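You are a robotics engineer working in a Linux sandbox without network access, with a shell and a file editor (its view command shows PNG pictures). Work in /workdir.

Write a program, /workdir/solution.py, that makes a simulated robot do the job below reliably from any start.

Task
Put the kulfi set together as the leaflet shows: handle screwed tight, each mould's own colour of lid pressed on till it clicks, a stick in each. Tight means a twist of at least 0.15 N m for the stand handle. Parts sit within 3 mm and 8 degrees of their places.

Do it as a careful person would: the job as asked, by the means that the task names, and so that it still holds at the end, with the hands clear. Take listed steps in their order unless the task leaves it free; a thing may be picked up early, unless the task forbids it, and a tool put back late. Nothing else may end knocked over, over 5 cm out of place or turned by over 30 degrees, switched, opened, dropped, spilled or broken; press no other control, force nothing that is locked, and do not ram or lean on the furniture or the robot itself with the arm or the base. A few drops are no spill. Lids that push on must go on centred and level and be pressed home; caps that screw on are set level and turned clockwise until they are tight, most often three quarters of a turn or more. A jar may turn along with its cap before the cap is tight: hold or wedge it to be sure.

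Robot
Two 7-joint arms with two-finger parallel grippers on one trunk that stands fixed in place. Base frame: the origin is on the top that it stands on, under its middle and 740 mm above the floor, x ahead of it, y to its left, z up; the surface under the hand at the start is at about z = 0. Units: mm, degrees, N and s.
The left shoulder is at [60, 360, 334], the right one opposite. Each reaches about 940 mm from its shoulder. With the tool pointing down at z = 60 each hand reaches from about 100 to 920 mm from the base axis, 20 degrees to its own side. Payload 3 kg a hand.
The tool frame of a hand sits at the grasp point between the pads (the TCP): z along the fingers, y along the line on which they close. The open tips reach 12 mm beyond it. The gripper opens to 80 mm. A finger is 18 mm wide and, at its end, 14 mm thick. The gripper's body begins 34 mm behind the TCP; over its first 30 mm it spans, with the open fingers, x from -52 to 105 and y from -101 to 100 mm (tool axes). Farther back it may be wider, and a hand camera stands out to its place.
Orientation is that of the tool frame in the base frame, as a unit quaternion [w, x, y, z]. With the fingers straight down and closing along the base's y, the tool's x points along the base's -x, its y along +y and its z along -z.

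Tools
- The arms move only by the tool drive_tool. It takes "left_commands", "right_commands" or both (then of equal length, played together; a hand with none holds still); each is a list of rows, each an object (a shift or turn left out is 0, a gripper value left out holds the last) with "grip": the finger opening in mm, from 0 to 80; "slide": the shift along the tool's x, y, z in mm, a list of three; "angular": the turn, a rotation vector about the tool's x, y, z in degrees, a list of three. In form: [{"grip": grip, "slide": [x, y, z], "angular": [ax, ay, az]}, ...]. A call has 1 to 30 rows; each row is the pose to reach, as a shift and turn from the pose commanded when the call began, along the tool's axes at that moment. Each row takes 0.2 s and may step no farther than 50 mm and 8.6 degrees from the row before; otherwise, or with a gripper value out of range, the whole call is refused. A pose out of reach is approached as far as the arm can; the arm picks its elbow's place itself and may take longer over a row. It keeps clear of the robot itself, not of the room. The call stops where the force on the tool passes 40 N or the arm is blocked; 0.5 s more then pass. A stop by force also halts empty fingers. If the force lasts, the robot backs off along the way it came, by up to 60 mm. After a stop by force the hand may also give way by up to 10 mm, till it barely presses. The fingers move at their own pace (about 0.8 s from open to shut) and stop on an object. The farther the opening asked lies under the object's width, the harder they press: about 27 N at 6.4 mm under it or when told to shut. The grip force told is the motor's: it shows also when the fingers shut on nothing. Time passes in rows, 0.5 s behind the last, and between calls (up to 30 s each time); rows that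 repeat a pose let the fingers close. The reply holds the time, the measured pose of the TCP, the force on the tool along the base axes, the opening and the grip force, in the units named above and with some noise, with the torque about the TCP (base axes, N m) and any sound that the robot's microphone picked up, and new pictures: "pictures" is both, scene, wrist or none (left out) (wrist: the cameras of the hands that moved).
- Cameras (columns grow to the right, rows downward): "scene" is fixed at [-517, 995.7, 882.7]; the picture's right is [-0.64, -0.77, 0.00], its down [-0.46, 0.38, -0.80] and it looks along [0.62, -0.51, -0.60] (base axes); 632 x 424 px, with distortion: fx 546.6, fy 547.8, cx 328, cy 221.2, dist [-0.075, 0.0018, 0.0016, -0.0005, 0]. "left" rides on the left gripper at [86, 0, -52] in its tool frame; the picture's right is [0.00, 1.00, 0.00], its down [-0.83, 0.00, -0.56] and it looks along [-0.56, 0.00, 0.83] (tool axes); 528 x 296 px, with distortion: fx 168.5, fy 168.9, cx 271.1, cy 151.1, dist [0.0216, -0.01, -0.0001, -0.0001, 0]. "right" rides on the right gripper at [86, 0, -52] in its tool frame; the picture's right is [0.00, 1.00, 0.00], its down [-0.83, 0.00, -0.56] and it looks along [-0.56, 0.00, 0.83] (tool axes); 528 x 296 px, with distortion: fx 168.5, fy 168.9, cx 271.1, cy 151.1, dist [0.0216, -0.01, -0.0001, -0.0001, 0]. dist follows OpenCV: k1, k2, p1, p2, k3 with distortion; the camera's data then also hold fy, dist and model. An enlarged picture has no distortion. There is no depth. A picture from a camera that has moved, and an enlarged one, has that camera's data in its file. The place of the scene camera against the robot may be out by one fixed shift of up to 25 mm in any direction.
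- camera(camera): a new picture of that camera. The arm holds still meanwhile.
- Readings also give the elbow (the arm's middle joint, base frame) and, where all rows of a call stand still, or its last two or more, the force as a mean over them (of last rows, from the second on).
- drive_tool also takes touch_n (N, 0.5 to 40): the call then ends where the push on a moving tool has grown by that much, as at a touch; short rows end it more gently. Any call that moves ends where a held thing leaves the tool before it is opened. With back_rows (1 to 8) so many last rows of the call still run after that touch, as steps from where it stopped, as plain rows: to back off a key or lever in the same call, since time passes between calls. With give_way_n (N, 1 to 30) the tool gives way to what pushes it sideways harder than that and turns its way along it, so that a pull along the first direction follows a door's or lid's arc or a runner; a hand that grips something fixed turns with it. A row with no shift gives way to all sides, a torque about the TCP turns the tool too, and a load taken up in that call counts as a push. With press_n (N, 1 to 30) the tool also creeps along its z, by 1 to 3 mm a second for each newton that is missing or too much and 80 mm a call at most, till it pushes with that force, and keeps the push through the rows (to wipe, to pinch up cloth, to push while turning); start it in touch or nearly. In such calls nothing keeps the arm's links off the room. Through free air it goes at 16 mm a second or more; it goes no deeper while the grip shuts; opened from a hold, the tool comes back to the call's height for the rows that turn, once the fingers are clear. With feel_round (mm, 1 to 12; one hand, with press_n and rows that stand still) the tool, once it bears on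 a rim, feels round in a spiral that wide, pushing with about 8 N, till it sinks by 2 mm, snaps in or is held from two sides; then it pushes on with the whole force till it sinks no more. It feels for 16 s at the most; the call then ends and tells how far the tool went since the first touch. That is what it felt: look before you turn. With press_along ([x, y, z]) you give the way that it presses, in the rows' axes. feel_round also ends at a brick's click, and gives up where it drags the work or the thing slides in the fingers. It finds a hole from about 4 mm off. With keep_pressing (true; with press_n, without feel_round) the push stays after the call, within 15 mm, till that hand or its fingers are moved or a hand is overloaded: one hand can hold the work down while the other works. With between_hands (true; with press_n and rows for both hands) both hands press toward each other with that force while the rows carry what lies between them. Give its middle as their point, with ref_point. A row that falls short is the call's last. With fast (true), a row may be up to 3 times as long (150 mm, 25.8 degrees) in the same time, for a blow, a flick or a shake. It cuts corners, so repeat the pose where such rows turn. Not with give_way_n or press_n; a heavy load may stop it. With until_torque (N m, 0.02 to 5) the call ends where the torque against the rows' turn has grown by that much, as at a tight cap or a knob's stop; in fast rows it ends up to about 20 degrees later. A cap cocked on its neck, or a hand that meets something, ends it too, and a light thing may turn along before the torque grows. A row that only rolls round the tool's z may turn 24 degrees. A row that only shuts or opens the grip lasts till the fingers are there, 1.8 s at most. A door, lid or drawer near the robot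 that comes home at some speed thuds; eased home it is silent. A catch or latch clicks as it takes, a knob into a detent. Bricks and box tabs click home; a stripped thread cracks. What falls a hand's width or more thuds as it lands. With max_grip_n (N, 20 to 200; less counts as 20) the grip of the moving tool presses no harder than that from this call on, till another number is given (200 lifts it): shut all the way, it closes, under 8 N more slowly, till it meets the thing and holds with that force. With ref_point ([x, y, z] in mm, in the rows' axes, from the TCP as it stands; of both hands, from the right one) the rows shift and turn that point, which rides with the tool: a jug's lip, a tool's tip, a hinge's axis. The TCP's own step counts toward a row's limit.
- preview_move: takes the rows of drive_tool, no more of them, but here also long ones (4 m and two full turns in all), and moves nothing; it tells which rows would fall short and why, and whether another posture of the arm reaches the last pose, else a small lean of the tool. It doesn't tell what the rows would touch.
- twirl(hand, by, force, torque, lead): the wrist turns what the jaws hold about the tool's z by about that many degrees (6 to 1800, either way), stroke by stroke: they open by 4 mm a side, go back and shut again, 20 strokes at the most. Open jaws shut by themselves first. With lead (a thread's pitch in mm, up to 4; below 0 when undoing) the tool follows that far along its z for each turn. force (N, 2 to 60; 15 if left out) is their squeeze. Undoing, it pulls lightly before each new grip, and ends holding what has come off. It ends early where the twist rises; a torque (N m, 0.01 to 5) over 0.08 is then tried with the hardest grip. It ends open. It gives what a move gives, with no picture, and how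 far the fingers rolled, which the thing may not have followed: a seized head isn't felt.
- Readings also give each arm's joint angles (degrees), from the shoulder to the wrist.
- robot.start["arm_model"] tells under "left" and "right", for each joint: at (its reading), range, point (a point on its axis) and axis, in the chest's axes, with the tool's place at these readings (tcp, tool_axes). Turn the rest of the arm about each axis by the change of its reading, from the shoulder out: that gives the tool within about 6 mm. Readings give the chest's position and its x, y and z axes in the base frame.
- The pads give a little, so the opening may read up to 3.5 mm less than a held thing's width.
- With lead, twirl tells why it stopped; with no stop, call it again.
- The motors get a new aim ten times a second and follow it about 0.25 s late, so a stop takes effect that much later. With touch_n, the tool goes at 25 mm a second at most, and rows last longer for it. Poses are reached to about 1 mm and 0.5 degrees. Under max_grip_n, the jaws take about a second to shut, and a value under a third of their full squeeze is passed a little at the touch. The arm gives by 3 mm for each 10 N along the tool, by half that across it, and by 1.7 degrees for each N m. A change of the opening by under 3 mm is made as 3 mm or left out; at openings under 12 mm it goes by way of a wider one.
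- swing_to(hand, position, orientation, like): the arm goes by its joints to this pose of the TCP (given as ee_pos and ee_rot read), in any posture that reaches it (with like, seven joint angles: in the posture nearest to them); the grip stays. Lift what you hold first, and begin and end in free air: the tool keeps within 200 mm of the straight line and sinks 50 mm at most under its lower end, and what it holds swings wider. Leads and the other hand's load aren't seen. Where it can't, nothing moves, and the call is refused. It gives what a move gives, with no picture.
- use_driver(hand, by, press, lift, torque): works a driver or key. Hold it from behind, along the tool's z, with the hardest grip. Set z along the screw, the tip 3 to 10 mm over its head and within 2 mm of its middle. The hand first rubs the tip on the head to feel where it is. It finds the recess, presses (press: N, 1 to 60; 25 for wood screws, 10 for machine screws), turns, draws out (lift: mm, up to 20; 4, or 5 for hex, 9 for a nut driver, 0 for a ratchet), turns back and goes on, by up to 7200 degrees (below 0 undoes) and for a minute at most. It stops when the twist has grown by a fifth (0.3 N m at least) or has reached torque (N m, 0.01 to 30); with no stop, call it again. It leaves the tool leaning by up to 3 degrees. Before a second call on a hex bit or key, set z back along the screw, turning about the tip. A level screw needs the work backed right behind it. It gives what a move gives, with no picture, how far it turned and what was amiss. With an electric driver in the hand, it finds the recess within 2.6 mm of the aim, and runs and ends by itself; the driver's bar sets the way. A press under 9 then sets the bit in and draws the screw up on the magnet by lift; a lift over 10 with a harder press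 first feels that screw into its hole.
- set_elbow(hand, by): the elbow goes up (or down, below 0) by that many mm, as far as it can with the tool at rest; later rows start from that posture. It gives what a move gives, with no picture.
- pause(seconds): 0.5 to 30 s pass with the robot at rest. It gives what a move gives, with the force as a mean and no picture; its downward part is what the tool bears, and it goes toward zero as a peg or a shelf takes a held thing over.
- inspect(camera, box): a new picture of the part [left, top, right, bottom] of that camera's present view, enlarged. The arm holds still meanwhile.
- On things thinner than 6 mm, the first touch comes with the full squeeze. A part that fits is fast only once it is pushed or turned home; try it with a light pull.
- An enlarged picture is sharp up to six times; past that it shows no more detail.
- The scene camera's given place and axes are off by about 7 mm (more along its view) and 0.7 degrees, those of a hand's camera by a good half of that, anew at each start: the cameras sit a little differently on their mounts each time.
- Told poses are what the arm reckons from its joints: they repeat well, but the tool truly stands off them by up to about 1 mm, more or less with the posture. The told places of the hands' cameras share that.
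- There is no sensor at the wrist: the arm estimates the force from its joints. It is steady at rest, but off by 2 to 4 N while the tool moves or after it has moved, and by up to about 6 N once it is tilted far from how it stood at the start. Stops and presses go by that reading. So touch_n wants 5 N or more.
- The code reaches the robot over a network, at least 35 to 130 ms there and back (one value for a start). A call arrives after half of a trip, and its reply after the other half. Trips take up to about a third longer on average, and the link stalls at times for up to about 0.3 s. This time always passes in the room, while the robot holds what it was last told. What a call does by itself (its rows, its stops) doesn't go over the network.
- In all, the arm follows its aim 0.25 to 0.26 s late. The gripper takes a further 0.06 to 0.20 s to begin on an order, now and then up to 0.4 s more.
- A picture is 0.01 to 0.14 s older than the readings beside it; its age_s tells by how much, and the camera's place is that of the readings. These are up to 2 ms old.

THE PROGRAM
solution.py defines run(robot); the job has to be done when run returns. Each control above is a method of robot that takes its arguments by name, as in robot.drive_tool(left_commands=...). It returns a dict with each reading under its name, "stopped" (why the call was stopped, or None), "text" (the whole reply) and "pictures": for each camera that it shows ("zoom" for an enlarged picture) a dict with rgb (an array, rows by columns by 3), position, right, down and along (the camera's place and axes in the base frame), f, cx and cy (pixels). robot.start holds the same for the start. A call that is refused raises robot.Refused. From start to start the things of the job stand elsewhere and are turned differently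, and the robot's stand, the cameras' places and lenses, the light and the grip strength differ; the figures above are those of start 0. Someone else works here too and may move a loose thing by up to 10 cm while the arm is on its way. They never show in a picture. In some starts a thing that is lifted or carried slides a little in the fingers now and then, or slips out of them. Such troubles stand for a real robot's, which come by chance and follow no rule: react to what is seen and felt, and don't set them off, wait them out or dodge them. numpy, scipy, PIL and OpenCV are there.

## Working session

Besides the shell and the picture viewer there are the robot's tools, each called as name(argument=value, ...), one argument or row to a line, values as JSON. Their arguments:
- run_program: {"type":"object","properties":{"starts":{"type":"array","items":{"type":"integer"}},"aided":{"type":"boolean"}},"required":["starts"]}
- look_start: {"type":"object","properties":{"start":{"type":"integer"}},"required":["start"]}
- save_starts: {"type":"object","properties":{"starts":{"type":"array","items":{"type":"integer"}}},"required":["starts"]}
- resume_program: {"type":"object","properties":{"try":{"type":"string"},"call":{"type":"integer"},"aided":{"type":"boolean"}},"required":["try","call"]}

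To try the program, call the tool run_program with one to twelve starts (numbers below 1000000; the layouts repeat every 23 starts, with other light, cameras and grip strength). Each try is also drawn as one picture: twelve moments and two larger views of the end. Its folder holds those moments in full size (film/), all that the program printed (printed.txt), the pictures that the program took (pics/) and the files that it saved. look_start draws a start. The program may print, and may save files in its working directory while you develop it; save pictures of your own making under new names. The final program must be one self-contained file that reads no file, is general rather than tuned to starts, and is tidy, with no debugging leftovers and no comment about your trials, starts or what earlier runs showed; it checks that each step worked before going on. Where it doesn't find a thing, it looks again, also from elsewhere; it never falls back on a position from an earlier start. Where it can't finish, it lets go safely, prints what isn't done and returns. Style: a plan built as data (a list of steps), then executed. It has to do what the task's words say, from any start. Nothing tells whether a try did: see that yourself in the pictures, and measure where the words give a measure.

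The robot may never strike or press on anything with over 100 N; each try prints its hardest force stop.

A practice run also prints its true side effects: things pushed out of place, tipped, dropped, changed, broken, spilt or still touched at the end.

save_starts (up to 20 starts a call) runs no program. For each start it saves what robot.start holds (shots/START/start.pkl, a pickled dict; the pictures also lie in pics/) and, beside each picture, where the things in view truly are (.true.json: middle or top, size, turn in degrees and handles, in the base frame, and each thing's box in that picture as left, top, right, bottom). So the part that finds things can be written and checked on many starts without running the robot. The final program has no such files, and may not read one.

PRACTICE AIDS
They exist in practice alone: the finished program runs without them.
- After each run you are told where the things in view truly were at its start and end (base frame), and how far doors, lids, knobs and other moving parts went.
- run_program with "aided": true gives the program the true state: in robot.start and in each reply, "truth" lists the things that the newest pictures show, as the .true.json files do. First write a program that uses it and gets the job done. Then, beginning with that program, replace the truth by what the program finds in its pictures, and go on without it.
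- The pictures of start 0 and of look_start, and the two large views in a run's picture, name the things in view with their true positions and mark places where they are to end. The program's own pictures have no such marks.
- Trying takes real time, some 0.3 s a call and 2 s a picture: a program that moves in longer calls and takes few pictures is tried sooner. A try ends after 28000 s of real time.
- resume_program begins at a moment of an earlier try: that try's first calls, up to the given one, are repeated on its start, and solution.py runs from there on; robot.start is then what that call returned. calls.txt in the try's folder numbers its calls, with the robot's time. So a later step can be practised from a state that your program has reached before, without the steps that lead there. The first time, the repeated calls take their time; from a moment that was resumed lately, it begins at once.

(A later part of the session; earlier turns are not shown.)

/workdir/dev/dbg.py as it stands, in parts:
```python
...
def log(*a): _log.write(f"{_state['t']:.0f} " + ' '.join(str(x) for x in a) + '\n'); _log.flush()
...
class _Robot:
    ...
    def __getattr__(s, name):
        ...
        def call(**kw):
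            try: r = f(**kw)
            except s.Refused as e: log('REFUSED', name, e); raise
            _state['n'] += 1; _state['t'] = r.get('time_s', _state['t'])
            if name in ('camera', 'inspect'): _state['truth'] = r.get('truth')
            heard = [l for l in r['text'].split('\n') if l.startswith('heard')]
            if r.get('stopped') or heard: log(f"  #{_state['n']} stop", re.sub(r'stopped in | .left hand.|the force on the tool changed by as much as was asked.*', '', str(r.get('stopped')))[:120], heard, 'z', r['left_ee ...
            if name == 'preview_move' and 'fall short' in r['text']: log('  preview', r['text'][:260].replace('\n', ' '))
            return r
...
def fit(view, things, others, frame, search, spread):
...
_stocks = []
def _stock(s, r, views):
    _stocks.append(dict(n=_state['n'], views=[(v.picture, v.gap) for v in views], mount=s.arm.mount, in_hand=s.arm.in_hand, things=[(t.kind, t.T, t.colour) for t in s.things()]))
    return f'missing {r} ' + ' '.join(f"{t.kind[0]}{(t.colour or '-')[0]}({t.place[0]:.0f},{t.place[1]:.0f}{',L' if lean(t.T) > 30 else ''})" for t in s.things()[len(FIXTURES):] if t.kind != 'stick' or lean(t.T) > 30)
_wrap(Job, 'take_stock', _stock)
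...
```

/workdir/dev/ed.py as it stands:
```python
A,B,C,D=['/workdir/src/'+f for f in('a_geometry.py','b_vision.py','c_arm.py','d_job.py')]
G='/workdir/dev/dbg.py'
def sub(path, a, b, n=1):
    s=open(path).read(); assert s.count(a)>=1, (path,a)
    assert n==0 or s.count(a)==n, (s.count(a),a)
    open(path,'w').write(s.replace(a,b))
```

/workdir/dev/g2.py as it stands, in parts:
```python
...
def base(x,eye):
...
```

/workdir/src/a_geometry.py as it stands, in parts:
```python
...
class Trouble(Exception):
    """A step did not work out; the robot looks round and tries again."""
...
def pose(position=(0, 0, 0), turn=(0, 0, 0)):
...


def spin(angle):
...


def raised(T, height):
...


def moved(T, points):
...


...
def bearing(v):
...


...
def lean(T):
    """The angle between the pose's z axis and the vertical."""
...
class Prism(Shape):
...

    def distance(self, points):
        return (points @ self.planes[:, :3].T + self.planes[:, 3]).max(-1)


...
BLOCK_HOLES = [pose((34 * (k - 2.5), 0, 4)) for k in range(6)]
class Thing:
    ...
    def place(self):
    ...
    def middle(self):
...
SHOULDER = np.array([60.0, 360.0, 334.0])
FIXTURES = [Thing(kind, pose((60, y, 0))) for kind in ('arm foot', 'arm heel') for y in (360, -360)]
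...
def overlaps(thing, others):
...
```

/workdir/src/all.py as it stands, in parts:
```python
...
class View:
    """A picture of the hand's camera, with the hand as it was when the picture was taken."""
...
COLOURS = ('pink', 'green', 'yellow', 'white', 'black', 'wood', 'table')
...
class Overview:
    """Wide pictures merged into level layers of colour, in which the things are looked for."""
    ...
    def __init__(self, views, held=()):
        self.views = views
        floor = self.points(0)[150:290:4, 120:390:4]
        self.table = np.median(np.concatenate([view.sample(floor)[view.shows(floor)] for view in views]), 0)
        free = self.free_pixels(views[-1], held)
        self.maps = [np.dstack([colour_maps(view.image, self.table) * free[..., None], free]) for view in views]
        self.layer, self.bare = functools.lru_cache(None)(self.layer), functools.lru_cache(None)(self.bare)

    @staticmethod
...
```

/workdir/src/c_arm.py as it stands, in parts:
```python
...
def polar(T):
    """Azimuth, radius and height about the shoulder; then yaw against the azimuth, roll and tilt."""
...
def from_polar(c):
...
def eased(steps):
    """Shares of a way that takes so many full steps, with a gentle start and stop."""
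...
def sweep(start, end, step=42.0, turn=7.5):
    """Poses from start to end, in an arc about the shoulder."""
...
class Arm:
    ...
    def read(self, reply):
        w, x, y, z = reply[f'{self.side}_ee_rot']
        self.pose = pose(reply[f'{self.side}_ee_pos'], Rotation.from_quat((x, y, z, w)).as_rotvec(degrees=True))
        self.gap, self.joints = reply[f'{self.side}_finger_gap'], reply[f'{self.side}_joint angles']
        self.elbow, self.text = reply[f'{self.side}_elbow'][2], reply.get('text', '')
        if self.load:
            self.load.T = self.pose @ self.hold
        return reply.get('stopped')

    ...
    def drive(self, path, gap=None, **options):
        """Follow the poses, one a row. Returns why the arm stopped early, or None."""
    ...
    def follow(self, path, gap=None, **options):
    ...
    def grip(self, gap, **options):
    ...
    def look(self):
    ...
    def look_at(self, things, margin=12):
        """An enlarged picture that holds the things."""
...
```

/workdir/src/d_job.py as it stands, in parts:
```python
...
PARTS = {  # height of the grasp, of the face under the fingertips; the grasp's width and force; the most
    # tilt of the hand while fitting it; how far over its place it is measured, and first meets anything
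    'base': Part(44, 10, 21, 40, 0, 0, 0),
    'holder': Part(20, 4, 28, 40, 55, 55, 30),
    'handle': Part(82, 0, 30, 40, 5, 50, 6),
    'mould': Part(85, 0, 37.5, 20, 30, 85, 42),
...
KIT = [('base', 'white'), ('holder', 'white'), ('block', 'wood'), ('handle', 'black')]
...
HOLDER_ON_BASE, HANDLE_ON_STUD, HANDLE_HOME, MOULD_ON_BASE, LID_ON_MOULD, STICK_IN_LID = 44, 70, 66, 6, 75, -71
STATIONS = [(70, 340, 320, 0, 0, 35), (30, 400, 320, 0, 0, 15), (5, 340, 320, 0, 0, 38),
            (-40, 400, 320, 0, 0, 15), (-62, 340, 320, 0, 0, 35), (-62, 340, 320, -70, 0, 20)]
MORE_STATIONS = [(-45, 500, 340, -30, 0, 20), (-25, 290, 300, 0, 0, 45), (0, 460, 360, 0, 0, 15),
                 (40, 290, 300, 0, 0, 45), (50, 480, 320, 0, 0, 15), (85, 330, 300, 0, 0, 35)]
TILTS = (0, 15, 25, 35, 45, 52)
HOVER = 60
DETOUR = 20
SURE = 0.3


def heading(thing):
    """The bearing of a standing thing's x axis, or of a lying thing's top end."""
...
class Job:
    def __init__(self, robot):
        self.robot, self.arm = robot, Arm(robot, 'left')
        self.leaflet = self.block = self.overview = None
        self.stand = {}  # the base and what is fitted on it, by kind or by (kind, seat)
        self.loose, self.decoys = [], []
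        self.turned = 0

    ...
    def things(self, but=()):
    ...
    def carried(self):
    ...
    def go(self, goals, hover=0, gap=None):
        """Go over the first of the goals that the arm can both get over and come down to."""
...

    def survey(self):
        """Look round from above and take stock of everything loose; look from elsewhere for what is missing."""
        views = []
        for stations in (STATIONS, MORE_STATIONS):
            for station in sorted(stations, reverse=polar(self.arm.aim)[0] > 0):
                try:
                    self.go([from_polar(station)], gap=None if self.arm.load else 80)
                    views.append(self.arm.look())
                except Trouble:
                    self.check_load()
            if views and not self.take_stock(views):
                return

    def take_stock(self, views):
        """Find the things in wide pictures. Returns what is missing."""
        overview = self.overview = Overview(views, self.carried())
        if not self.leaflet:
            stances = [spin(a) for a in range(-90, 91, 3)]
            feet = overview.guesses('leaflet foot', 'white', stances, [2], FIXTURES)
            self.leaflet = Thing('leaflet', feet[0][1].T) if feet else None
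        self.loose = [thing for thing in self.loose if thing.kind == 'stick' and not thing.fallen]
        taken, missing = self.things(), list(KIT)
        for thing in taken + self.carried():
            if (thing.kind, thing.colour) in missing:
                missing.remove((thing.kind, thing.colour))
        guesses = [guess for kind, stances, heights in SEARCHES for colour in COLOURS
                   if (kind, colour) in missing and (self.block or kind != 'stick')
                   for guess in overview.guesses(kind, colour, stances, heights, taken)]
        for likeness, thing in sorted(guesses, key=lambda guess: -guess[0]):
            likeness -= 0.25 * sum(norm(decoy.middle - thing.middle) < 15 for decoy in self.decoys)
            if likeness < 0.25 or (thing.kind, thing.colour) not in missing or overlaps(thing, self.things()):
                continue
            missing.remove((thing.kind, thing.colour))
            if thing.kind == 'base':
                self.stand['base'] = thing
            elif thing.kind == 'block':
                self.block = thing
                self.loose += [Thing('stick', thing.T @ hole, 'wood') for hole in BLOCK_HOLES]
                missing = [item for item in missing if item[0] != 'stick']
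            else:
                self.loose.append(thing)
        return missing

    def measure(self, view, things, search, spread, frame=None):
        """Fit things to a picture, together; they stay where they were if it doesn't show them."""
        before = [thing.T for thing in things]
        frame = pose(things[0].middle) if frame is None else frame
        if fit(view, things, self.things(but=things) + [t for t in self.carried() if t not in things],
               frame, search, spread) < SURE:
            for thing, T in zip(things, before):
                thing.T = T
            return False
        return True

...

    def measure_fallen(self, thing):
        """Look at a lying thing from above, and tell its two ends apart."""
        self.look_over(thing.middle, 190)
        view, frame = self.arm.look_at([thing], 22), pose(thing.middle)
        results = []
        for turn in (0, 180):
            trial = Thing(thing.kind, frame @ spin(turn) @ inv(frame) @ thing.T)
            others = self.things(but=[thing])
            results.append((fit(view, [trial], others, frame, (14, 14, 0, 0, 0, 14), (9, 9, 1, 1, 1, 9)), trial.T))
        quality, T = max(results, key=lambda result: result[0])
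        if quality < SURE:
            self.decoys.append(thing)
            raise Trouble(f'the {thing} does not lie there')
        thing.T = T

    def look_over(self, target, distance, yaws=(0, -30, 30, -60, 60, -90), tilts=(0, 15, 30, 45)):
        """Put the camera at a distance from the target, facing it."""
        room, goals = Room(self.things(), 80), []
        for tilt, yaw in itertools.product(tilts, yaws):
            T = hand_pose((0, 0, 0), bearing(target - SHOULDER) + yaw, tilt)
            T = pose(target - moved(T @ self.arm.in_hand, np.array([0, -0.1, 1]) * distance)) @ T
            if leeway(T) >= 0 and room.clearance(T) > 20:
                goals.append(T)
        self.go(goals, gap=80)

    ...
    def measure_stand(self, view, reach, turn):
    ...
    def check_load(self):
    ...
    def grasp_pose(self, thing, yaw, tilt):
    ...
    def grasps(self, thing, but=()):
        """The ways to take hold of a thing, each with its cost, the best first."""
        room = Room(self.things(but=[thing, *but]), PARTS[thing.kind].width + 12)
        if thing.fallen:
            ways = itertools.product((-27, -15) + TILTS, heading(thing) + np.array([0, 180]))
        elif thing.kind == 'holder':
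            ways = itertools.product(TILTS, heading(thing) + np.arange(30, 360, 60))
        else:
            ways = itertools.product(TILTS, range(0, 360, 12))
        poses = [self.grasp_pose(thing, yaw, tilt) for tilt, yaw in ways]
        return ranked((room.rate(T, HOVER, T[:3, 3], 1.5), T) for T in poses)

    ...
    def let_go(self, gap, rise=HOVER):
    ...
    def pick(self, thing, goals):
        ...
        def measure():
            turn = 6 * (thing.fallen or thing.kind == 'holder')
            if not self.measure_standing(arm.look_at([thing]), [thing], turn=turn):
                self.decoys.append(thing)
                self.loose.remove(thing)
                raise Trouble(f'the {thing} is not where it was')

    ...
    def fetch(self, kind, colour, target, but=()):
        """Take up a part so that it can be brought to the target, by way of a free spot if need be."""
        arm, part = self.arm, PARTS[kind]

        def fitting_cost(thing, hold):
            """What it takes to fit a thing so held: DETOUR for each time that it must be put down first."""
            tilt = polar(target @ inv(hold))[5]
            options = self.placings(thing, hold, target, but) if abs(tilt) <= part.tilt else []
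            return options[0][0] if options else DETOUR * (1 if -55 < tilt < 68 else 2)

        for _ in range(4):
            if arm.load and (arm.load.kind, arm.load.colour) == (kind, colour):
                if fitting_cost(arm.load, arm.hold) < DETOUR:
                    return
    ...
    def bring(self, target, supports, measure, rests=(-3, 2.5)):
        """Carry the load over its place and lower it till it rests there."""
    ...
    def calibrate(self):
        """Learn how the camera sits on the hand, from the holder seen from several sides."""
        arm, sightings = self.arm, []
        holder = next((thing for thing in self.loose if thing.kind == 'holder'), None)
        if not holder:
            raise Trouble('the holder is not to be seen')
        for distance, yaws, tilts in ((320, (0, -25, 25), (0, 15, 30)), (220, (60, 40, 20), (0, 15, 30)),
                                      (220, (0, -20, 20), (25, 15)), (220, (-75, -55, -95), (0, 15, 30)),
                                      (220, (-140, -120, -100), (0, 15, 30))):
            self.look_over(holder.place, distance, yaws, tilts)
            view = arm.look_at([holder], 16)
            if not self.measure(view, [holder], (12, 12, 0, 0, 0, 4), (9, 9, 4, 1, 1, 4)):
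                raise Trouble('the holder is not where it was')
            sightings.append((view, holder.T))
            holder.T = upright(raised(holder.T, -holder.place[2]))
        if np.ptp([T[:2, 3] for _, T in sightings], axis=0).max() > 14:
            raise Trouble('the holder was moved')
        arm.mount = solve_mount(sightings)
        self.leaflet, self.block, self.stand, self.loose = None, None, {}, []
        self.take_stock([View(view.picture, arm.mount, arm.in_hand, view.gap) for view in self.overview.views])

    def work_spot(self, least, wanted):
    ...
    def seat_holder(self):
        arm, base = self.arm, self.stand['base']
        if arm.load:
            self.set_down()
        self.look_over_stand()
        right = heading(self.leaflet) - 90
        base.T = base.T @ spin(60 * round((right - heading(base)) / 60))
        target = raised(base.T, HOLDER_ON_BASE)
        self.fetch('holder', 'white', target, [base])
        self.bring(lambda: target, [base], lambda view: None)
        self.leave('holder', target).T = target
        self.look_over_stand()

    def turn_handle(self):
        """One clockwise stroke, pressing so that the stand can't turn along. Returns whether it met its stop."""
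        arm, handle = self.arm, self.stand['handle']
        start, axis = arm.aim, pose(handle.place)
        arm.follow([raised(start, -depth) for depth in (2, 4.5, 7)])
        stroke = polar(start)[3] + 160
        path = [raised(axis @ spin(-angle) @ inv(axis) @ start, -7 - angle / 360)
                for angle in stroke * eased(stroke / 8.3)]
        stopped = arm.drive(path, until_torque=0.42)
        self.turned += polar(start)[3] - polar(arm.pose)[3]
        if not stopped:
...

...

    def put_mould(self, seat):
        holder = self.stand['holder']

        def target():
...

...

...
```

```bash
cd /workdir && python3 - <<'EOF'
import sys; sys.path.insert(0,'dev')
from ed import *
s=open(D).read()
a=s.index("    def survey(self):"); b=s.index("    def measure(self, view")
s=s[:a]+'''    def survey(self):
        """Look round from above and take stock; look closely at what is new, and from elsewhere for what is missing."""
        views, known, first = [], list(self.loose), not self.overview
        for stations in (STATIONS, MORE_STATIONS):
            for station in sorted(stations, reverse=polar(self.arm.aim)[0] > 0):
                try:
                    self.go([from_polar(station)], gap=None if self.arm.load else 80)
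                    views.append(self.arm.look())
                except Trouble:
                    self.check_load()
            if not views:
                continue
            self.overview, self.decoys = Overview(views, self.carried()), self.decoys[-2:]
            for _ in range(12):
                missing = self.take_stock(known)
                new = next((thing for thing in self.loose if thing not in known and (thing.fallen or not first)), None)
                if not new:
                    break
                (known if self.examine(new) else self.decoys).append(new)
            if not missing:
                return

    def track(self, lead, group, height):
        """Follow things that stand together, if the overview has their lead at another place."""
        stances = [pose((0, 0, lead.place[2]), (0, 0, heading(lead) + turn)) for turn in range(-30, 31, 5)]
        taken = FIXTURES + [self.leaflet] * bool(self.leaflet)
        for likeness, guess in self.overview.guesses(lead.kind, lead.colour, stances, [height], taken)[:1]:
            if norm(guess.place - lead.place) > 12 and likeness > self.overview.likeness(lead) + 0.15:
                shift = guess.T @ inv(lead.T)
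                for thing in group:
                    thing.T = shift @ thing.T

    def take_stock(self, known=()):
        """Find the things in the overview. Returns what is missing."""
        overview = self.overview
        self.loose = [thing for thing in self.loose if thing.kind == 'stick' and not thing.fallen and thing in known]
        if not self.leaflet:
            stances = [spin(a) for a in range(-90, 91, 3)]
            feet = overview.guesses('leaflet foot', 'white', stances, [2], FIXTURES)
            self.leaflet = Thing('leaflet', feet[0][1].T) if feet else None
        if self.stand:
            lead = self.stand.get('holder', self.stand['base'])
            self.track(lead, self.stand.values(), lead.place[2] + 2)
        if self.block:
            self.track(self.block, [self.block] + self.loose, 38)
        taken, missing = self.things(), list(KIT)
        for thing in taken + self.carried():
            if (thing.kind, thing.colour) in missing:
                missing.remove((thing.kind, thing.colour))
        guesses = [(likeness - 0.25 * thing.fallen * (kind != 'stick'), thing)
                   for kind, stances, heights in SEARCHES for colour in COLOURS
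                   if (kind, colour) in missing and (self.block or kind != 'stick')
                   for likeness, thing in overview.guesses(kind, colour, stances, heights, taken)]
        guesses += [(LIKELY, thing) for thing in self.last_resorts()]
        for likeness, thing in sorted(guesses, key=lambda guess: -guess[0]):
            thing = next((other for other in known if other.resembles(thing)), thing)
            if (likeness < LIKELY or (thing.kind, thing.colour) not in missing or overlaps(thing, self.things())
                    or any(decoy.resembles(thing) for decoy in self.decoys)):
                continue
            missing.remove((thing.kind, thing.colour))
            if thing.kind == 'base':
                self.stand['base'] = thing
            elif thing.kind == 'block':
                self.block = thing
                self.loose += [Thing('stick', thing.T @ hole, 'wood') for hole in BLOCK_HOLES]
                missing = [item for item in missing if item[0] != 'stick']
            else:
                self.loose.append(thing)
        return missing

    def last_resorts(self):
        """Where a thing may be that the overview doesn't show: at its place on the stand, or in the block."""
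        holes = [self.block.T @ hole for hole in BLOCK_HOLES] if self.block else []
        sticks = [Thing('stick', T, 'wood') for T in holes]
        return self.bound_for + [stick for stick in sticks if not any(map(stick.resembles, self.loose))]

    def examine(self, thing):
        """Look closely at a thing from above. Returns whether it is there; tells a lying thing's ends apart."""
        try:
            self.look_over(thing.middle, 200)
        except Trouble:
            return False
        view, frame = self.arm.look_at([thing], 22), pose(thing.middle)
        turn = 14 * (thing.fallen or thing.kind == 'holder')
        others = [other for other in self.things() + self.carried() if other is not thing]
        results = []
        for end in (0, 180) if thing.fallen else (0,):
            trial = Thing(thing.kind, frame @ spin(end) @ inv(frame) @ thing.T)
            quality = fit(view, [trial], others, frame, (14, 14, 0, 0, 0, turn), (9, 9, 1, 1, 1, turn + 0.01))
            results.append((quality, trial.T))
        quality, T = max(results, key=lambda result: result[0])
        if quality >= SURE:
            thing.T = T
        return quality >= SURE

'''+s[b:]
a=s.index("    def measure_fallen("); b=s.index("    def look_over(self")
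s=s[:a]+s[b:]
s=s.replace("""                if thing.fallen:
                    self.measure_fallen(thing)
""","").replace("""            if thing.fallen:
                self.measure_fallen(thing)
""","")
s=s.replace("""                self.decoys.append(thing)
                self.loose.remove(thing)
""","""                self.loose.remove(thing)
""")
s=s.replace("self.loose, self.decoys = [], []","self.loose, self.decoys, self.bound_for = [], [], []")
s=s.replace("""        arm, part = self.arm, PARTS[kind]

        def fitting_cost""","""        arm, part = self.arm, PARTS[kind]
        self.bound_for = [Thing(kind, target, colour)]

        def fitting_cost""")
s=s.replace("""        self.take_stock([View(view.picture, arm.mount, arm.in_hand, view.gap) for view in self.overview.views])
""","""        self.overview = Overview([View(old.picture, arm.mount, arm.in_hand, old.gap) for old in self.overview.views])
        self.take_stock()
""")
s=s.replace("SURE = 0.3\n","LIKELY, SURE = 0.25, 0.3\n")
s=s.replace("self.decoys = Overview(views, self.carried()), self.decoys[-2:]","self.decoys = Overview(views, self.carried()), []")
s=s.replace("            self.overview, self.decoys = Overview(views, self.carried()), []","            self.overview = Overview(views, self.carried())")
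s=s.replace("        views, known, first = [], list(self.loose), not self.overview\n","        views, known, first, self.decoys = [], list(self.loose), not self.overview, []\n")
open(D,'w').write(s)
sub(A,'''    def distance(self, points):
        return self.shape.distance(moved(inv(self.T), points))
''','''    def resembles(self, other):
        return ((self.kind, self.colour, self.fallen) == (other.kind, other.colour, other.fallen)
                and norm(self.middle - other.middle) < 15)

    def distance(self, points):
        return self.shape.distance(moved(inv(self.T), points))
''')
sub(G,"""def _stock(s, r, views):
    _stocks.append(dict(n=_state['n'], views=[(v.picture, v.gap) for v in views]""","""def _stock(s, r, *a):
    _stocks.append(dict(n=_state['n'], views=[(v.picture, v.gap) for v in s.overview.views]""")
sub(G,"""' '.join(f"{t.kind[0]}{(t.colour or '-')[0]}({t.place[0]:.0f},{t.place[1]:.0f}{',L' if lean(t.T) > 30 else ''})" for t in s.things()[len(FIXTURES):] if t.kind != 'stick' or lean(t.T) > 30)""",
"""' '.join(f"{t.kind[0]}{(t.colour or '-')[0]}({t.middle[0]:.0f},{t.middle[1]:.0f}{',L' if lean(t.T) > 30 else ''})" for t in s.things()[len(FIXTURES):] if (t not in a[0] and t not in s.stand.values() if a and a[0] else t.kind != 'stick'))""")
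sub(B,"""        self.layer, self.bare = functools.lru_cache(None)(self.layer), functools.lru_cache(None)(self.bare)
""","""        self.layer, self.bare = functools.lru_cache(None)(self.layer), functools.lru_cache(None)(self.bare)
""")
EOF
SKIP=1 dev/build
```

```text
1366 src/all.py
```

run_program(
  starts=[19,1,3,5],
  aided=true,
)

```text
start 19: the program ran to its end; ended at 386 s after 227 calls; force stops 0; side effects: none; picture: runs/019_start19/film.png
truly, at the start (base frame, mm): kulfi stand base middle [229.0, 209.0, 37.0], turned -78.0 degrees; mould holder middle [456.0, 126.0, 11.0], turned -69.0 degrees; kulfi mould middle [275.0, 355.0, 43.0], turned -89.0 degrees; bamboo stick middle [110.0, -31.0, 67.0], turned -69.0 degrees; kulfi mould middle [385.0, 394.0, 43.0], turned -83.0 degrees; bamboo stick middle [123.0, -63.0, 67.0], turned -69.0 degrees; kulfi mould middle [156.0, 515.0, 43.0], turned -114.0 degrees; bamboo stick middle [135.0, -94.0, 67.0], turned -69.0 degrees; kulfi mould middle [429.0, 522.0, 43.0], turned -64.0 degrees; bamboo stick middle [148.0, -126.0, 67.0], turned -69.0 degrees; kulfi mould middle [292.0, 518.0, 43.0], turned -64.0 degrees; bamboo stick middle [160.0, -158.0, 67.0], turned -69.0 degrees; kulfi mould middle [308.0, 603.0, 43.0], turned -97.0 degrees; bamboo stick middle [172.0, -189.0, 67.0], turned -69.0 degrees; stand handle middle [201.0, 410.0, 44.0], turned -118.0 degrees; mould lid middle [194.0, 41.0, 10.0], turned -90.0 degrees
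truly, at the end (base frame, mm): kulfi stand base middle [355.0, 122.0, 37.0], turned -175.0 degrees; mould holder middle [354.0, 122.0, 55.0], turned -176.0 degrees; kulfi mould middle [275.0, 355.0, 43.0], turned -89.0 degrees; bamboo stick middle [110.0, -31.0, 67.0], turned -69.0 degrees; kulfi mould middle [385.0, 394.0, 43.0], turned -83.0 degrees; bamboo stick middle [123.0, -63.0, 67.0], turned -69.0 degrees; kulfi mould middle [156.0, 515.0, 43.0], turned -114.0 degrees; bamboo stick middle [135.0, -94.0, 67.0], turned -69.0 degrees; kulfi mould middle [429.0, 522.0, 43.0], turned -64.0 degrees; bamboo stick middle [148.0, -126.0, 67.0], turned -69.0 degrees; kulfi mould middle [292.0, 518.0, 43.0], turned -64.0 degrees; bamboo stick middle [160.0, -158.0, 67.0], turned -69.0 degrees; kulfi mould middle [308.0, 603.0, 43.0], turned -97.0 degrees; bamboo stick middle [172.0, -189.0, 67.0], turned -69.0 degrees; stand handle middle [355.0, 122.0, 110.0], turned 101.0 degrees; mould lid middle [194.0, 41.0, 10.0], turned -90.0 degrees
FAILED screw the handle tight

start 1: the program ran to its end; ended at 405 s after 250 calls; force stops 0; side effects: none; picture: runs/019_start1/film.png
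truly, at the start (base frame, mm): kulfi stand base middle [237.0, 322.0, 37.0], turned -124.0 degrees; mould holder middle [455.0, 429.0, 11.0], turned -89.0 degrees; kulfi mould middle [319.0, 512.0, 43.0], turned -126.0 degrees; bamboo stick middle [155.0, 135.0, 67.0], turned -100.0 degrees; kulfi mould middle [250.0, 499.0, 43.0], turned -89.0 degrees; bamboo stick middle [149.0, 102.0, 67.0], turned -100.0 degrees; bamboo stick middle [143.0, 68.0, 67.0], turned -100.0 degrees; kulfi mould middle [275.0, 587.0, 43.0], turned -71.0 degrees; bamboo stick middle [137.0, 35.0, 67.0], turned -100.0 degrees; kulfi mould middle [383.0, 685.0, 43.0], turned -99.0 degrees; bamboo stick middle [131.0, 1.0, 67.0], turned -100.0 degrees; bamboo stick middle [126.0, -32.0, 67.0], turned -100.0 degrees; mould lid middle [272.0, 109.0, 10.0], turned -55.0 degrees; mould lid middle [360.0, 162.0, 10.0], turned -57.0 degrees; mould lid middle [258.0, 30.0, 10.0], turned -99.0 degrees; mould lid middle [245.0, -70.0, 10.0], turned -60.0 degrees
truly, at the end (base frame, mm): kulfi stand base middle [412.0, 451.0, 37.0], turned 133.0 degrees; mould holder middle [412.0, 451.0, 55.0], turned 132.0 degrees; kulfi mould middle [319.0, 512.0, 43.0], turned -126.0 degrees; bamboo stick middle [155.0, 135.0, 67.0], turned -100.0 degrees; kulfi mould middle [250.0, 499.0, 43.0], turned -89.0 degrees; bamboo stick middle [149.0, 102.0, 67.0], turned -100.0 degrees; kulfi mould middle [174.0, 628.0, 43.0], turned -72.0 degrees; bamboo stick middle [143.0, 68.0, 67.0], turned -100.0 degrees; kulfi mould middle [275.0, 587.0, 43.0], turned -71.0 degrees; bamboo stick middle [137.0, 35.0, 67.0], turned -100.0 degrees; kulfi mould middle [383.0, 685.0, 43.0], turned -99.0 degrees; bamboo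 stick middle [131.0, 1.0, 67.0], turned -100.0 degrees; kulfi mould middle [266.0, 785.0, 43.0], turned -64.0 degrees; bamboo stick middle [126.0, -32.0, 67.0], turned -100.0 degrees; stand handle middle [412.0, 451.0, 110.0], turned 100.0 degrees; mould lid middle [272.0, 109.0, 10.0], turned -55.0 degrees
FAILED screw the handle tight

start 3: the program ran to its end; ended at 451 s after 285 calls; force stops 0; side effects: none; picture: runs/019_start3/film.png
truly, at the start (base frame, mm): kulfi stand base middle [224.0, 332.0, 37.0], turned -98.0 degrees; mould holder middle [432.0, 311.0, 11.0], turned -78.0 degrees; kulfi mould middle [182.0, 476.0, 43.0], turned -62.0 degrees; bamboo stick middle [187.0, 133.0, 67.0], turned -96.0 degrees; kulfi mould middle [395.0, 600.0, 43.0], turned -128.0 degrees; bamboo stick middle [183.0, 99.0, 67.0], turned -96.0 degrees; kulfi mould middle [188.0, 647.0, 43.0], turned -105.0 degrees; bamboo stick middle [180.0, 65.0, 67.0], turned -96.0 degrees; kulfi mould middle [436.0, 679.0, 43.0], turned -57.0 degrees; bamboo stick middle [176.0, 31.0, 67.0], turned -96.0 degrees; kulfi mould middle [199.0, 735.0, 43.0], turned -74.0 degrees; bamboo stick middle [173.0, -3.0, 67.0], turned -96.0 degrees; kulfi mould middle [307.0, 643.0, 43.0], turned -58.0 degrees; bamboo stick middle [169.0, -37.0, 67.0], turned -96.0 degrees; stand handle middle [112.0, 646.0, 44.0], turned -57.0 degrees; mould lid middle [283.0, 199.0, 10.0], turned -96.0 degrees
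truly, at the end (base frame, mm): kulfi stand base middle [409.0, 479.0, 37.0], turned 163.0 degrees; mould holder middle [409.0, 479.0, 55.0], turned 162.0 degrees; kulfi mould middle [182.0, 476.0, 43.0], turned -62.0 degrees; bamboo stick middle [187.0, 133.0, 67.0], turned -96.0 degrees; kulfi mould middle [395.0, 600.0, 43.0], turned -128.0 degrees; bamboo stick middle [183.0, 99.0, 67.0], turned -96.0 degrees; kulfi mould middle [188.0, 647.0, 43.0], turned -105.0 degrees; bamboo stick middle [180.0, 65.0, 67.0], turned -96.0 degrees; kulfi mould middle [436.0, 679.0, 43.0], turned -57.0 degrees; bamboo stick middle [176.0, 31.0, 67.0], turned -96.0 degrees; kulfi mould middle [199.0, 735.0, 43.0], turned -74.0 degrees; bamboo stick middle [173.0, -3.0, 67.0], turned -96.0 degrees; kulfi mould middle [307.0, 643.0, 43.0], turned -58.0 degrees; bamboo stick middle [169.0, -37.0, 67.0], turned -96.0 degrees; stand handle middle [409.0, 479.0, 110.0], turned 179.0 degrees; mould lid middle [283.0, 199.0, 10.0], turned -96.0 degrees
FAILED screw the handle tight

start 5: the program ran to its end; ended at 405 s after 242 calls; force stops 0; side effects: none; picture: runs/019_start5/film.png
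truly, at the start (base frame, mm): kulfi stand base middle [237.0, 359.0, 37.0], turned -72.0 degrees; mould holder middle [443.0, 253.0, 11.0], turned -87.0 degrees; kulfi mould middle [313.0, 525.0, 43.0], turned -119.0 degrees; bamboo stick middle [165.0, 138.0, 67.0], turned -81.0 degrees; kulfi mould middle [435.0, 536.0, 43.0], turned -78.0 degrees; bamboo stick middle [170.0, 104.0, 67.0], turned -81.0 degrees; kulfi mould middle [264.0, 638.0, 43.0], turned -71.0 degrees; bamboo stick middle [176.0, 71.0, 67.0], turned -81.0 degrees; kulfi mould middle [390.0, 669.0, 43.0], turned -89.0 degrees; bamboo stick middle [181.0, 37.0, 67.0], turned -81.0 degrees; kulfi mould middle [222.0, 774.0, 43.0], turned -119.0 degrees; bamboo stick middle [187.0, 4.0, 67.0], turned -81.0 degrees; kulfi mould middle [378.0, 744.0, 43.0], turned -51.0 degrees; bamboo stick middle [192.0, -30.0, 67.0], turned -81.0 degrees; mould lid middle [275.0, 134.0, 10.0], turned -71.0 degrees; mould lid middle [392.0, 107.0, 10.0], turned -84.0 degrees
truly, at the end (base frame, mm): kulfi stand base middle [422.0, 252.0, 37.0], turned -160.0 degrees; mould holder middle [421.0, 253.0, 55.0], turned -100.0 degrees; kulfi mould middle [313.0, 525.0, 43.0], turned -119.0 degrees; bamboo stick middle [165.0, 138.0, 67.0], turned -81.0 degrees; kulfi mould middle [435.0, 536.0, 43.0], turned -78.0 degrees; bamboo stick middle [170.0, 104.0, 67.0], turned -81.0 degrees; kulfi mould middle [264.0, 638.0, 43.0], turned -71.0 degrees; bamboo stick middle [176.0, 71.0, 67.0], turned -81.0 degrees; kulfi mould middle [390.0, 669.0, 43.0], turned -89.0 degrees; bamboo stick middle [181.0, 37.0, 67.0], turned -81.0 degrees; kulfi mould middle [222.0, 774.0, 43.0], turned -119.0 degrees; bamboo stick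 middle [187.0, 4.0, 67.0], turned -81.0 degrees; kulfi mould middle [378.0, 744.0, 43.0], turned -51.0 degrees; bamboo stick middle [192.0, -30.0, 67.0], turned -81.0 degrees; stand handle middle [422.0, 252.0, 110.0], turned 71.0 degrees; mould lid middle [275.0, 134.0, 10.0], turned -71.0 degrees
FAILED screw the handle tight
```

```bash
cd /workdir; sed -n '/STEP.*screw the/,$p' runs/019_start5/log.txt | grep -v 'go ' | cut -c1-190 | head -30;  sed -n '/STEP.*screw the/,$p' runs/019_start3/log.txt | grep -v 'go ' | cut -c1-190 | sed -n 8,22p; sed -n '/STEP.*screw the/,$p' runs/018_start19/log.txt | grep -v 'go ' | cut -c1-190 | sed -n 10,20p
```

```text
188 STEP #123 screw the handle tight cpu 28
198   fit20 #128 holder q=0.87 d=[-1.6  1.4 -0.1] [-0.  -0.  -1.5] | err [ 0.6 -0.1  1.1] tilt 0 yaw 0.1
213   turn_handle stop False turned 435
221   fit21 #139 holder q=0.86 d=[ 0.3 -0.3 -0.2] [-0.  -0.  -0.3] | err [ 1.  -0.4  1. ] tilt 0 yaw -0.2
236   turn_handle stop False turned 663
246   fit22 #151 holder q=0.86 d=[ 0.1  0.6 -0. ] [ 0.  -0.  -0.7] | err [1.1 0.1 0.9] tilt 0 yaw 0.1
261   turn_handle stop False turned 891
269   fit23 #162 holder q=0.86 d=[ 0.1 -0.9 -0.2] [-0.  -0.   0.3] | err [0.2 0.2 0.8] tilt 0 yaw 0.4
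284   turn_handle stop False turned 1119
292   fit24 #173 holder q=0.87 d=[ 0.4 -0.4  0.1] [-0.  -0.   0.3] | err [ 0.6 -0.3  0.9] tilt 0 yaw -0.4
306   turn_handle stop False turned 1347
314   fit25 #184 holder q=0.84 d=[ 0.8 -0.4  0.1] [ 0.  -0.  -0.2] | err [ 1.4 -0.6  0.9] tilt 0 yaw 0.5
332   turn_handle stop False turned 1575
341   fit26 #195 holder q=0.06 d=[ 3.   1.9 -0. ] [ 0.  -0.  -7.9] | err [2.4 0.2 0.9] tilt 0 yaw 17.6
341 TROUBLE screw the handle tight the stand is not where it was
363   take_stock missing [] l-(715,310) bw(180,54)
363 STEP #215 screw the handle tight cpu 35
374   fit27 #219 holder q=0.08 d=[ 2.6  1.7 -0. ] [-0.   0.  -7.5] | err [2.  0.1 0.9] tilt 0 yaw 18.0
374 TROUBLE screw the handle tight the stand is not where it was
396   take_stock missing [] l-(715,310) bw(180,54)
396 STEP #239 screw the handle tight cpu 39
405   fit28 #242 holder q=0.08 d=[ 6.   3.2 -0. ] [-0.   0.   0.7] | err [5.4 1.6 0.9] tilt 0 yaw 26.2
405 TROUBLE screw the handle tight the stand is not where it was
405 PRINT FAILED screw the handle tight
314   fit29 #205 holder q=0.81 d=[-0.4  0.  -0.1] [ 0.   0.  -0.1] | err [-0.1  0.8  1.2] tilt 0 yaw 0.2
328   turn_handle stop False turned 1123
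338   fit30 #217 holder q=0.83 d=[0.6 0.2 0.1] [0. 0. 0.] | err [0.5 1.  1.3] tilt 0 yaw 0.2
352   turn_handle stop False turned 1351
360   fit31 #228 holder q=0.81 d=[-0.6 -0.   0.1] [ 0.   0.  -0.1] | err [1.  0.9 1.4] tilt 0 yaw 0.1
378   turn_handle stop False turned 1578
387   fit32 #239 holder q=0.09 d=[0.9 0.8 0. ] [-0. -0.  7.] | err [0.8 0.7 1.4] tilt 0 yaw -12.9
387 TROUBLE screw the handle tight the stand is not where it was
406   take_stock missing [] l-(706,381) bw(177,48)
406 STEP #258 screw the handle tight cpu 48
419   fit33 #262 holder q=0.08 d=[0.2 5.6 0. ] [-0.  -0.  -2.6] | err [0.2 5.6 1.4] tilt 0 yaw -22.5
419 TROUBLE screw the handle tight the stand is not where it was
438   take_stock missing [] l-(706,381) bw(177,48)
438 STEP #281 screw the handle tight cpu 52
451   fit34 #285 holder q=0.07 d=[ 1.2  5.8 -0. ] [ 0.   0.  -5.4] | err [1.1 5.8 1.4] tilt 0 yaw -25.3
258   fit20 #152 holder q=0.74 d=[ 1.5 -1.5 -0.2] [ 0.   0.  -0.6] | err [-1.3 -0.8  0.5] tilt 0 yaw -0.3
274   turn_handle stop False turned 1350
282   fit21 #163 holder q=0.75 d=[ 0.  -2.4  0. ] [0.  0.  0.5] | err [-0.6 -0.2  0.6] tilt 0 yaw 0.2
292   #167 stop row 18: the torque grew by the amount asked; the commanded pose is now the measured one [] z 147.8 F [-1.8, -0.4, -0.2] gap 28.6
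295   turn_handle stop True turned 1476
301   fit22 #173 holder q=0.74 d=[ 2.2  0.3 -0.2] [ 0.   0.  -1.5] | err [-0.9 -0.3  0.4] tilt 0 yaw -0.3
307   #177 stop row 3: the torque grew by the amount asked; the commanded pose is now the measured one [] z 148.1 F [-2.3, 0.2, 2.2] gap 28.6
309   turn_handle stop True turned 1478
312   fit23 #183 holder q=0.76 d=[0.6 0.8 0.1] [0.  0.  2.4] | err [-1.1 -0.8  0.5] tilt 0 yaw 0.1
312 STEP #183 stand a pink mould in seat 1 cpu 18
319   fit24 #186 pink mould q=0.75 d=[2.1 2.  0.4] [ 0. -0.  0.] | err [-0.9 -1.  -0.1] tilt 0
```

```bash
cd /workdir && python3 - <<'EOF'
import sys; sys.path.insert(0,'dev')
from ed import *
s=open(D).read()
a=s.index("    def turn_handle("); b=s.index("    def put_mould(")
s=s[:a]+'''    def turn_handle(self, most=360):
        """One clockwise stroke, pressing so that the stand holds still. Returns whether it took a firm twist."""
        arm, handle = self.arm, self.stand['handle']
        start, axis = arm.aim, pose(handle.place)
        arm.follow([raised(start, -depth) for depth in (2, 4.5, PRESS)])
        rest, stroke = arm.twist, min(most, polar(start)[3] + 160)
        path = [raised(axis @ spin(-angle) @ inv(axis) @ start, -PRESS - angle / 360)
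                for angle in stroke * eased(stroke / (8.3 if stroke > 60 else 3))]
        stopped = arm.drive(path, until_torque=0.33)
        firm = 'torque' in stopped if stopped else arm.twist - rest > 0.22
        self.turned += polar(start)[3] - polar(arm.pose)[3]
        if not stopped:
            arm.follow([raised(arm.aim, PRESS)])
        height = max(HANDLE_HOME, HANDLE_ON_STUD - self.turned / 360)
        handle.T = raised(self.stand['holder'].T, height - HOLDER_ON_BASE)
        self.let_go(PARTS['handle'].width + 12, 35)
        return firm

    def start_handle(self):
        holder = self.stand['holder']

        def target():
            return raised(holder.T, HANDLE_ON_STUD - HOLDER_ON_BASE)

        self.fetch('handle', 'black', target(), [holder])
        self.bring(target, [holder], lambda view: self.measure_stand(view, 6, 3))
        self.stand['handle'], self.arm.load, self.turned = self.arm.load, None, 0
        self.turn_handle()

    def tighten_handle(self):
        """Turn till a stroke takes a firm twist, and a short one after it does so again."""
        arm, holder, handle = self.arm, self.stand['holder'], self.stand['handle']
        firm = 0
        for _ in range(16):
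            yaw = bearing(handle.place - SHOULDER) + 68
            self.go([self.grasp_pose(handle, yaw, 0)], 35, PARTS['handle'].width + 12)
            self.measure_stand(arm.look_at([holder, handle]), 6, 30)
            if firm == 2:
                break
            goal = self.grasp_pose(handle, yaw, 0)
            arm.follow(sweep(arm.aim, raised(goal, 20)) + [raised(goal, height) for height in (12, 5, 0)])
            arm.grip(0, max_grip_n=PARTS['handle'].force)
            firm = firm + 1 if self.turn_handle(20 if firm else 360) else 0
        else:
            raise Trouble('the handle does not get tight')
        holder.T = holder.T @ spin(60 * round((heading(self.leaflet) - 90 - heading(holder)) / 60))

'''+s[b:]
s=s.replace("""        right = heading(self.leaflet) - 90
        base.T = base.T @ spin(60 * round((right - heading(base)) / 60))
""","")
s=s.replace("HOVER = 60\n","HOVER, PRESS = 60, 7\n")
open(D,'w').write(s)
sub(C,"        self.elbow, self.text =","        self.twist = reply[f'{self.side}_wrist_torque'][2]\n        self.elbow, self.text =")
sub(G,"            if name == 'preview_move'","""            elif name == 'drive_tool' and norm(r['left_force']) > 9: log(f"  #{_state['n']} force", r['left_force'], 'twist', r['left_wrist_torque'][2], 'grip', r['left_grasp_force'], 'z', r['left_ee_pos'][2])
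            if name == 'preview_move'""")
EOF
SKIP=1 dev/build; sed -n '/STEP.*slide the base/,/STEP.*screw/p' runs/019_start3/log.txt | cut -c1-150 | grep -v '320 ' | head -60
```

```text
1365 src/all.py
48 STEP #36 slide the base clear of the arm cpu 12
59   go [-11 219 102   0   0  30] q=[-46 -15  62 168  18  52 -13] e649 off=[ 0.1  0.5 -0.1]
59   fit5 #39 base q=0.85 d=[2.7 2.5 0.6] [ 0.   0.  21.7] | err [0.7 0.5 0.6] tilt 0 yaw -0.3
59   work_spot [282. 390.   0.] [] leaflet 262
66   go [ -9 167  45 -15   0  45] q=[-48 -12  69 168   6  62 -13] e649 off=[0.  0.3 0.2]
66   fit6 #42 base q=0.83 d=[ 0.5 -0.1 -0.2] [ 0. -0.  0.] | err [1.2 0.4 0.4] tilt 0 yaw -0.2
70   take_hold base at [225.2 332.4   0.4] gap 20.7
79   go [  8 250 113   0   0  15] q=[-48 -20  49 172  26  40 -18] e649 off=[ 0.2  0.8 -0.2]
79   fit7 #51 base q=0.76 d=[-0.6  0.4  0.1] [ 0.  -0.  -0.1] | err [0.6 0.5 0.5] tilt 0 yaw 0.6
79 STEP #51 seat the holder on the base cpu 17
82   go [  8 278 103   0   0  30] q=[-62   0  54 158   0  52   0] e650 off=[-0.1 -0.1 -0.1]
82   fit8 #54 base q=0.83 d=[-0.1 -0.   0.1] [0.  0.  0.1] | err [0.5 0.5 0.6] tilt 0 yaw 0.7
86   go [ -7 375  20  17   0  35] q=[-47  28  49 136 -14  61  25] e588 off=[0.2 0.1 0. ]
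86   fit9 #57 holder q=0.97 d=[1.1 0.4 0.8] [ 0.  -0.   2.3] | err [1.1 1.4 0.8] tilt 0 yaw 0.3
90   take_hold holder at [433.1 312.4   0.8] gap 25.4
95   go [  8 224  65 -16   0  35] q=[-58 -14  59 164   6  58 -17] e651 off=[-0.2  0.3  0.2]
95   fit10 #64 holder q=0.89 d=[ 0.2 -0.1 -0.1] [ 0.2 -0.1 -0. ] | err [0.4 0.8 0.6] tilt 0 yaw -0.2
103   #68 stop row 23:  [] z 65.1 F [-1.7, -0.4, -0.5] gap 25.4
103   lower 0.8
109   go [  8 249 157   0   0  15] q=[-45 -33  46 171  29  54 -22] e630 off=[-0.   0.4  0.1]
109   fit11 #74 holder q=0.89 d=[-0.5  0.3  0.2] [ 0.  -0.   0.2] | err [1.  0.8 0.8] tilt 0 yaw -0.1
109 STEP #74 slide the stand into easy reach cpu 19
111   go [  8 249 157   0   0  15] q=[-45 -33  46 171  29  54 -22] e630 off=[ 0.5  0.  -0.2]
111   fit12 #77 holder q=0.89 d=[0.  0.  0.1] [ 0. -0.  0.] | err [1.  0.8 0.9] tilt 0 yaw -0.1
111   work_spot [408. 480.   0.] [] leaflet 150
115   go [  8 223  65 -16   0  35] q=[-54 -15  55 164   6  59 -17] e651 off=[ 0.  -0.3 -0.1]
115   fit13 #80 holder q=0.88 d=[-0.   0.2 -0.1] [ 0.  -0.  -0.1] | err [1.  1.  0.8] tilt 0 yaw -0.2
120   take_hold holder at [281.  391.   44.8] gap 25.4
129   go [ 19 364 160   0   0   0] q=[-61 -17  47 162  23  32 -16] e653 off=[-0.5  0.2  0.3]
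129   fit14 #89 holder q=0.89 d=[-0.1  0.1  0.5] [ 0.  -0.   0.2] | err [0.3 0.3 1.3] tilt 0 yaw 0.0
129 STEP #89 start the handle on its stud cpu 22
134   go [ 80 289  82 -20   0  15] q=[-98 -16  22 166   2  43 -19] e659 off=[-0.1  0.2  0.3]
134   fit15 #92 handle q=0.26 d=[ 4.9  2.7 -0.1] [-0. -0. -0.] | err [ 0.9  1.7 -0.1] tilt 0
134 TROUBLE start the handle on its stud the handle is not where it was
151   take_stock missing [] l-(706,381) bw(177,48) hb(108,645)
165   go [ 80 312 166   0   0  15] q=[-86 -15   6 161   2  49  -2] e660 off=[-0.2 -0.  -0.1]
165   fit16 #115 handle q=0.54 d=[4.3 1.8 1.2] [-0.6 -0.4 -0. ] | err [0.3 0.8 1.2] tilt 0
165   take_stock missing [] l-(706,381) bw(177,48)
165 STEP #115 start the handle on its stud cpu 32
171   go [ 80 292  83  -8   0  15] q=[-84 -15   6 165   0  44  -7] e661 off=[ 0.3 -0.2  0.2]
171   fit17 #118 handle q=0.59 d=[-0.3 -0.5 -0. ] [ 0.  0. -0.] | err [-0.   0.3  1.2] tilt 0
175   take_hold handle at [112.3 645.9   1.2] gap 28.5
180   go [ 83 399  82 -12   0  14] q=[-84   6   2 147  -5  41  -7] e639 off=[-0.5  0.2 -0.4]
180   fit18 #125 handle q=0.47 d=[-0.  -0.1 -0.2] [-0.   0.1  0. ] | err [-0.5  0.   1.4] tilt 0
184   #127 stop row 9:  [] z 83.3 F [0.3, 0.5, -0.1] gap 28.5
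184   lower 1.3
186   set_down handle at [105. 756.  44.] lean 0
192   go [ 84 399  82 -12   0   0] q=[-87  -3   4 156   1  27 -12] e654 off=[-0.   0.1  0. ]
192   fit19 #133 handle q=0.36 d=[0.4 1.1 0.5] [-0. -0.  0.] | err [-0.6  1.1  0.5] tilt 0
196   take_hold handle at [105.4 757.1   0.5] gap 28.9
203   go [ 19 368 153  51   0   0] q=[-54 -23  38 160  21  41  36] e651 off=[-0.  -0.5  0.2]
203   fit20 #140 handle q=0.62 d=[-0.7 -0.1  1.1] [0.1 0.1 0. ] | err [-0.  -1.   1.6] tilt 0
203   fit21 #141 holder q=0.86 d=[-0.   0.4  0.1] [0. 0. 0.] | err [0.3 0.7 1.3] tilt 0 yaw 0.1
208   #144 stop row 7:  [] z 156.0 F [-1.6, 1.4, 1.1] gap 28.9
208   lower 3.9
212   go [ 19 369 152  51   0   0] q=[-52 -22  36 159  19  40  37] e652 off=[ 0.5 -0.6 -0.1]
212   fit22 #149 handle q=0.64 d=[ 0.4 -0.2  0.1] [ 0.2 -0.2  0. ] | err [-0.1 -0.6  1.3] tilt 0
212   fit23 #150 holder q=0.87 d=[-0.   0.  -0.1] [ 0.  0. -0.] | err [0.3 0.7 1.3] tilt 0 yaw 0.1
217   #153 stop row 7:  [] z 156.1 F [-0.4, 1.3, 0.7] gap 28.9
217   lower 4.3
```

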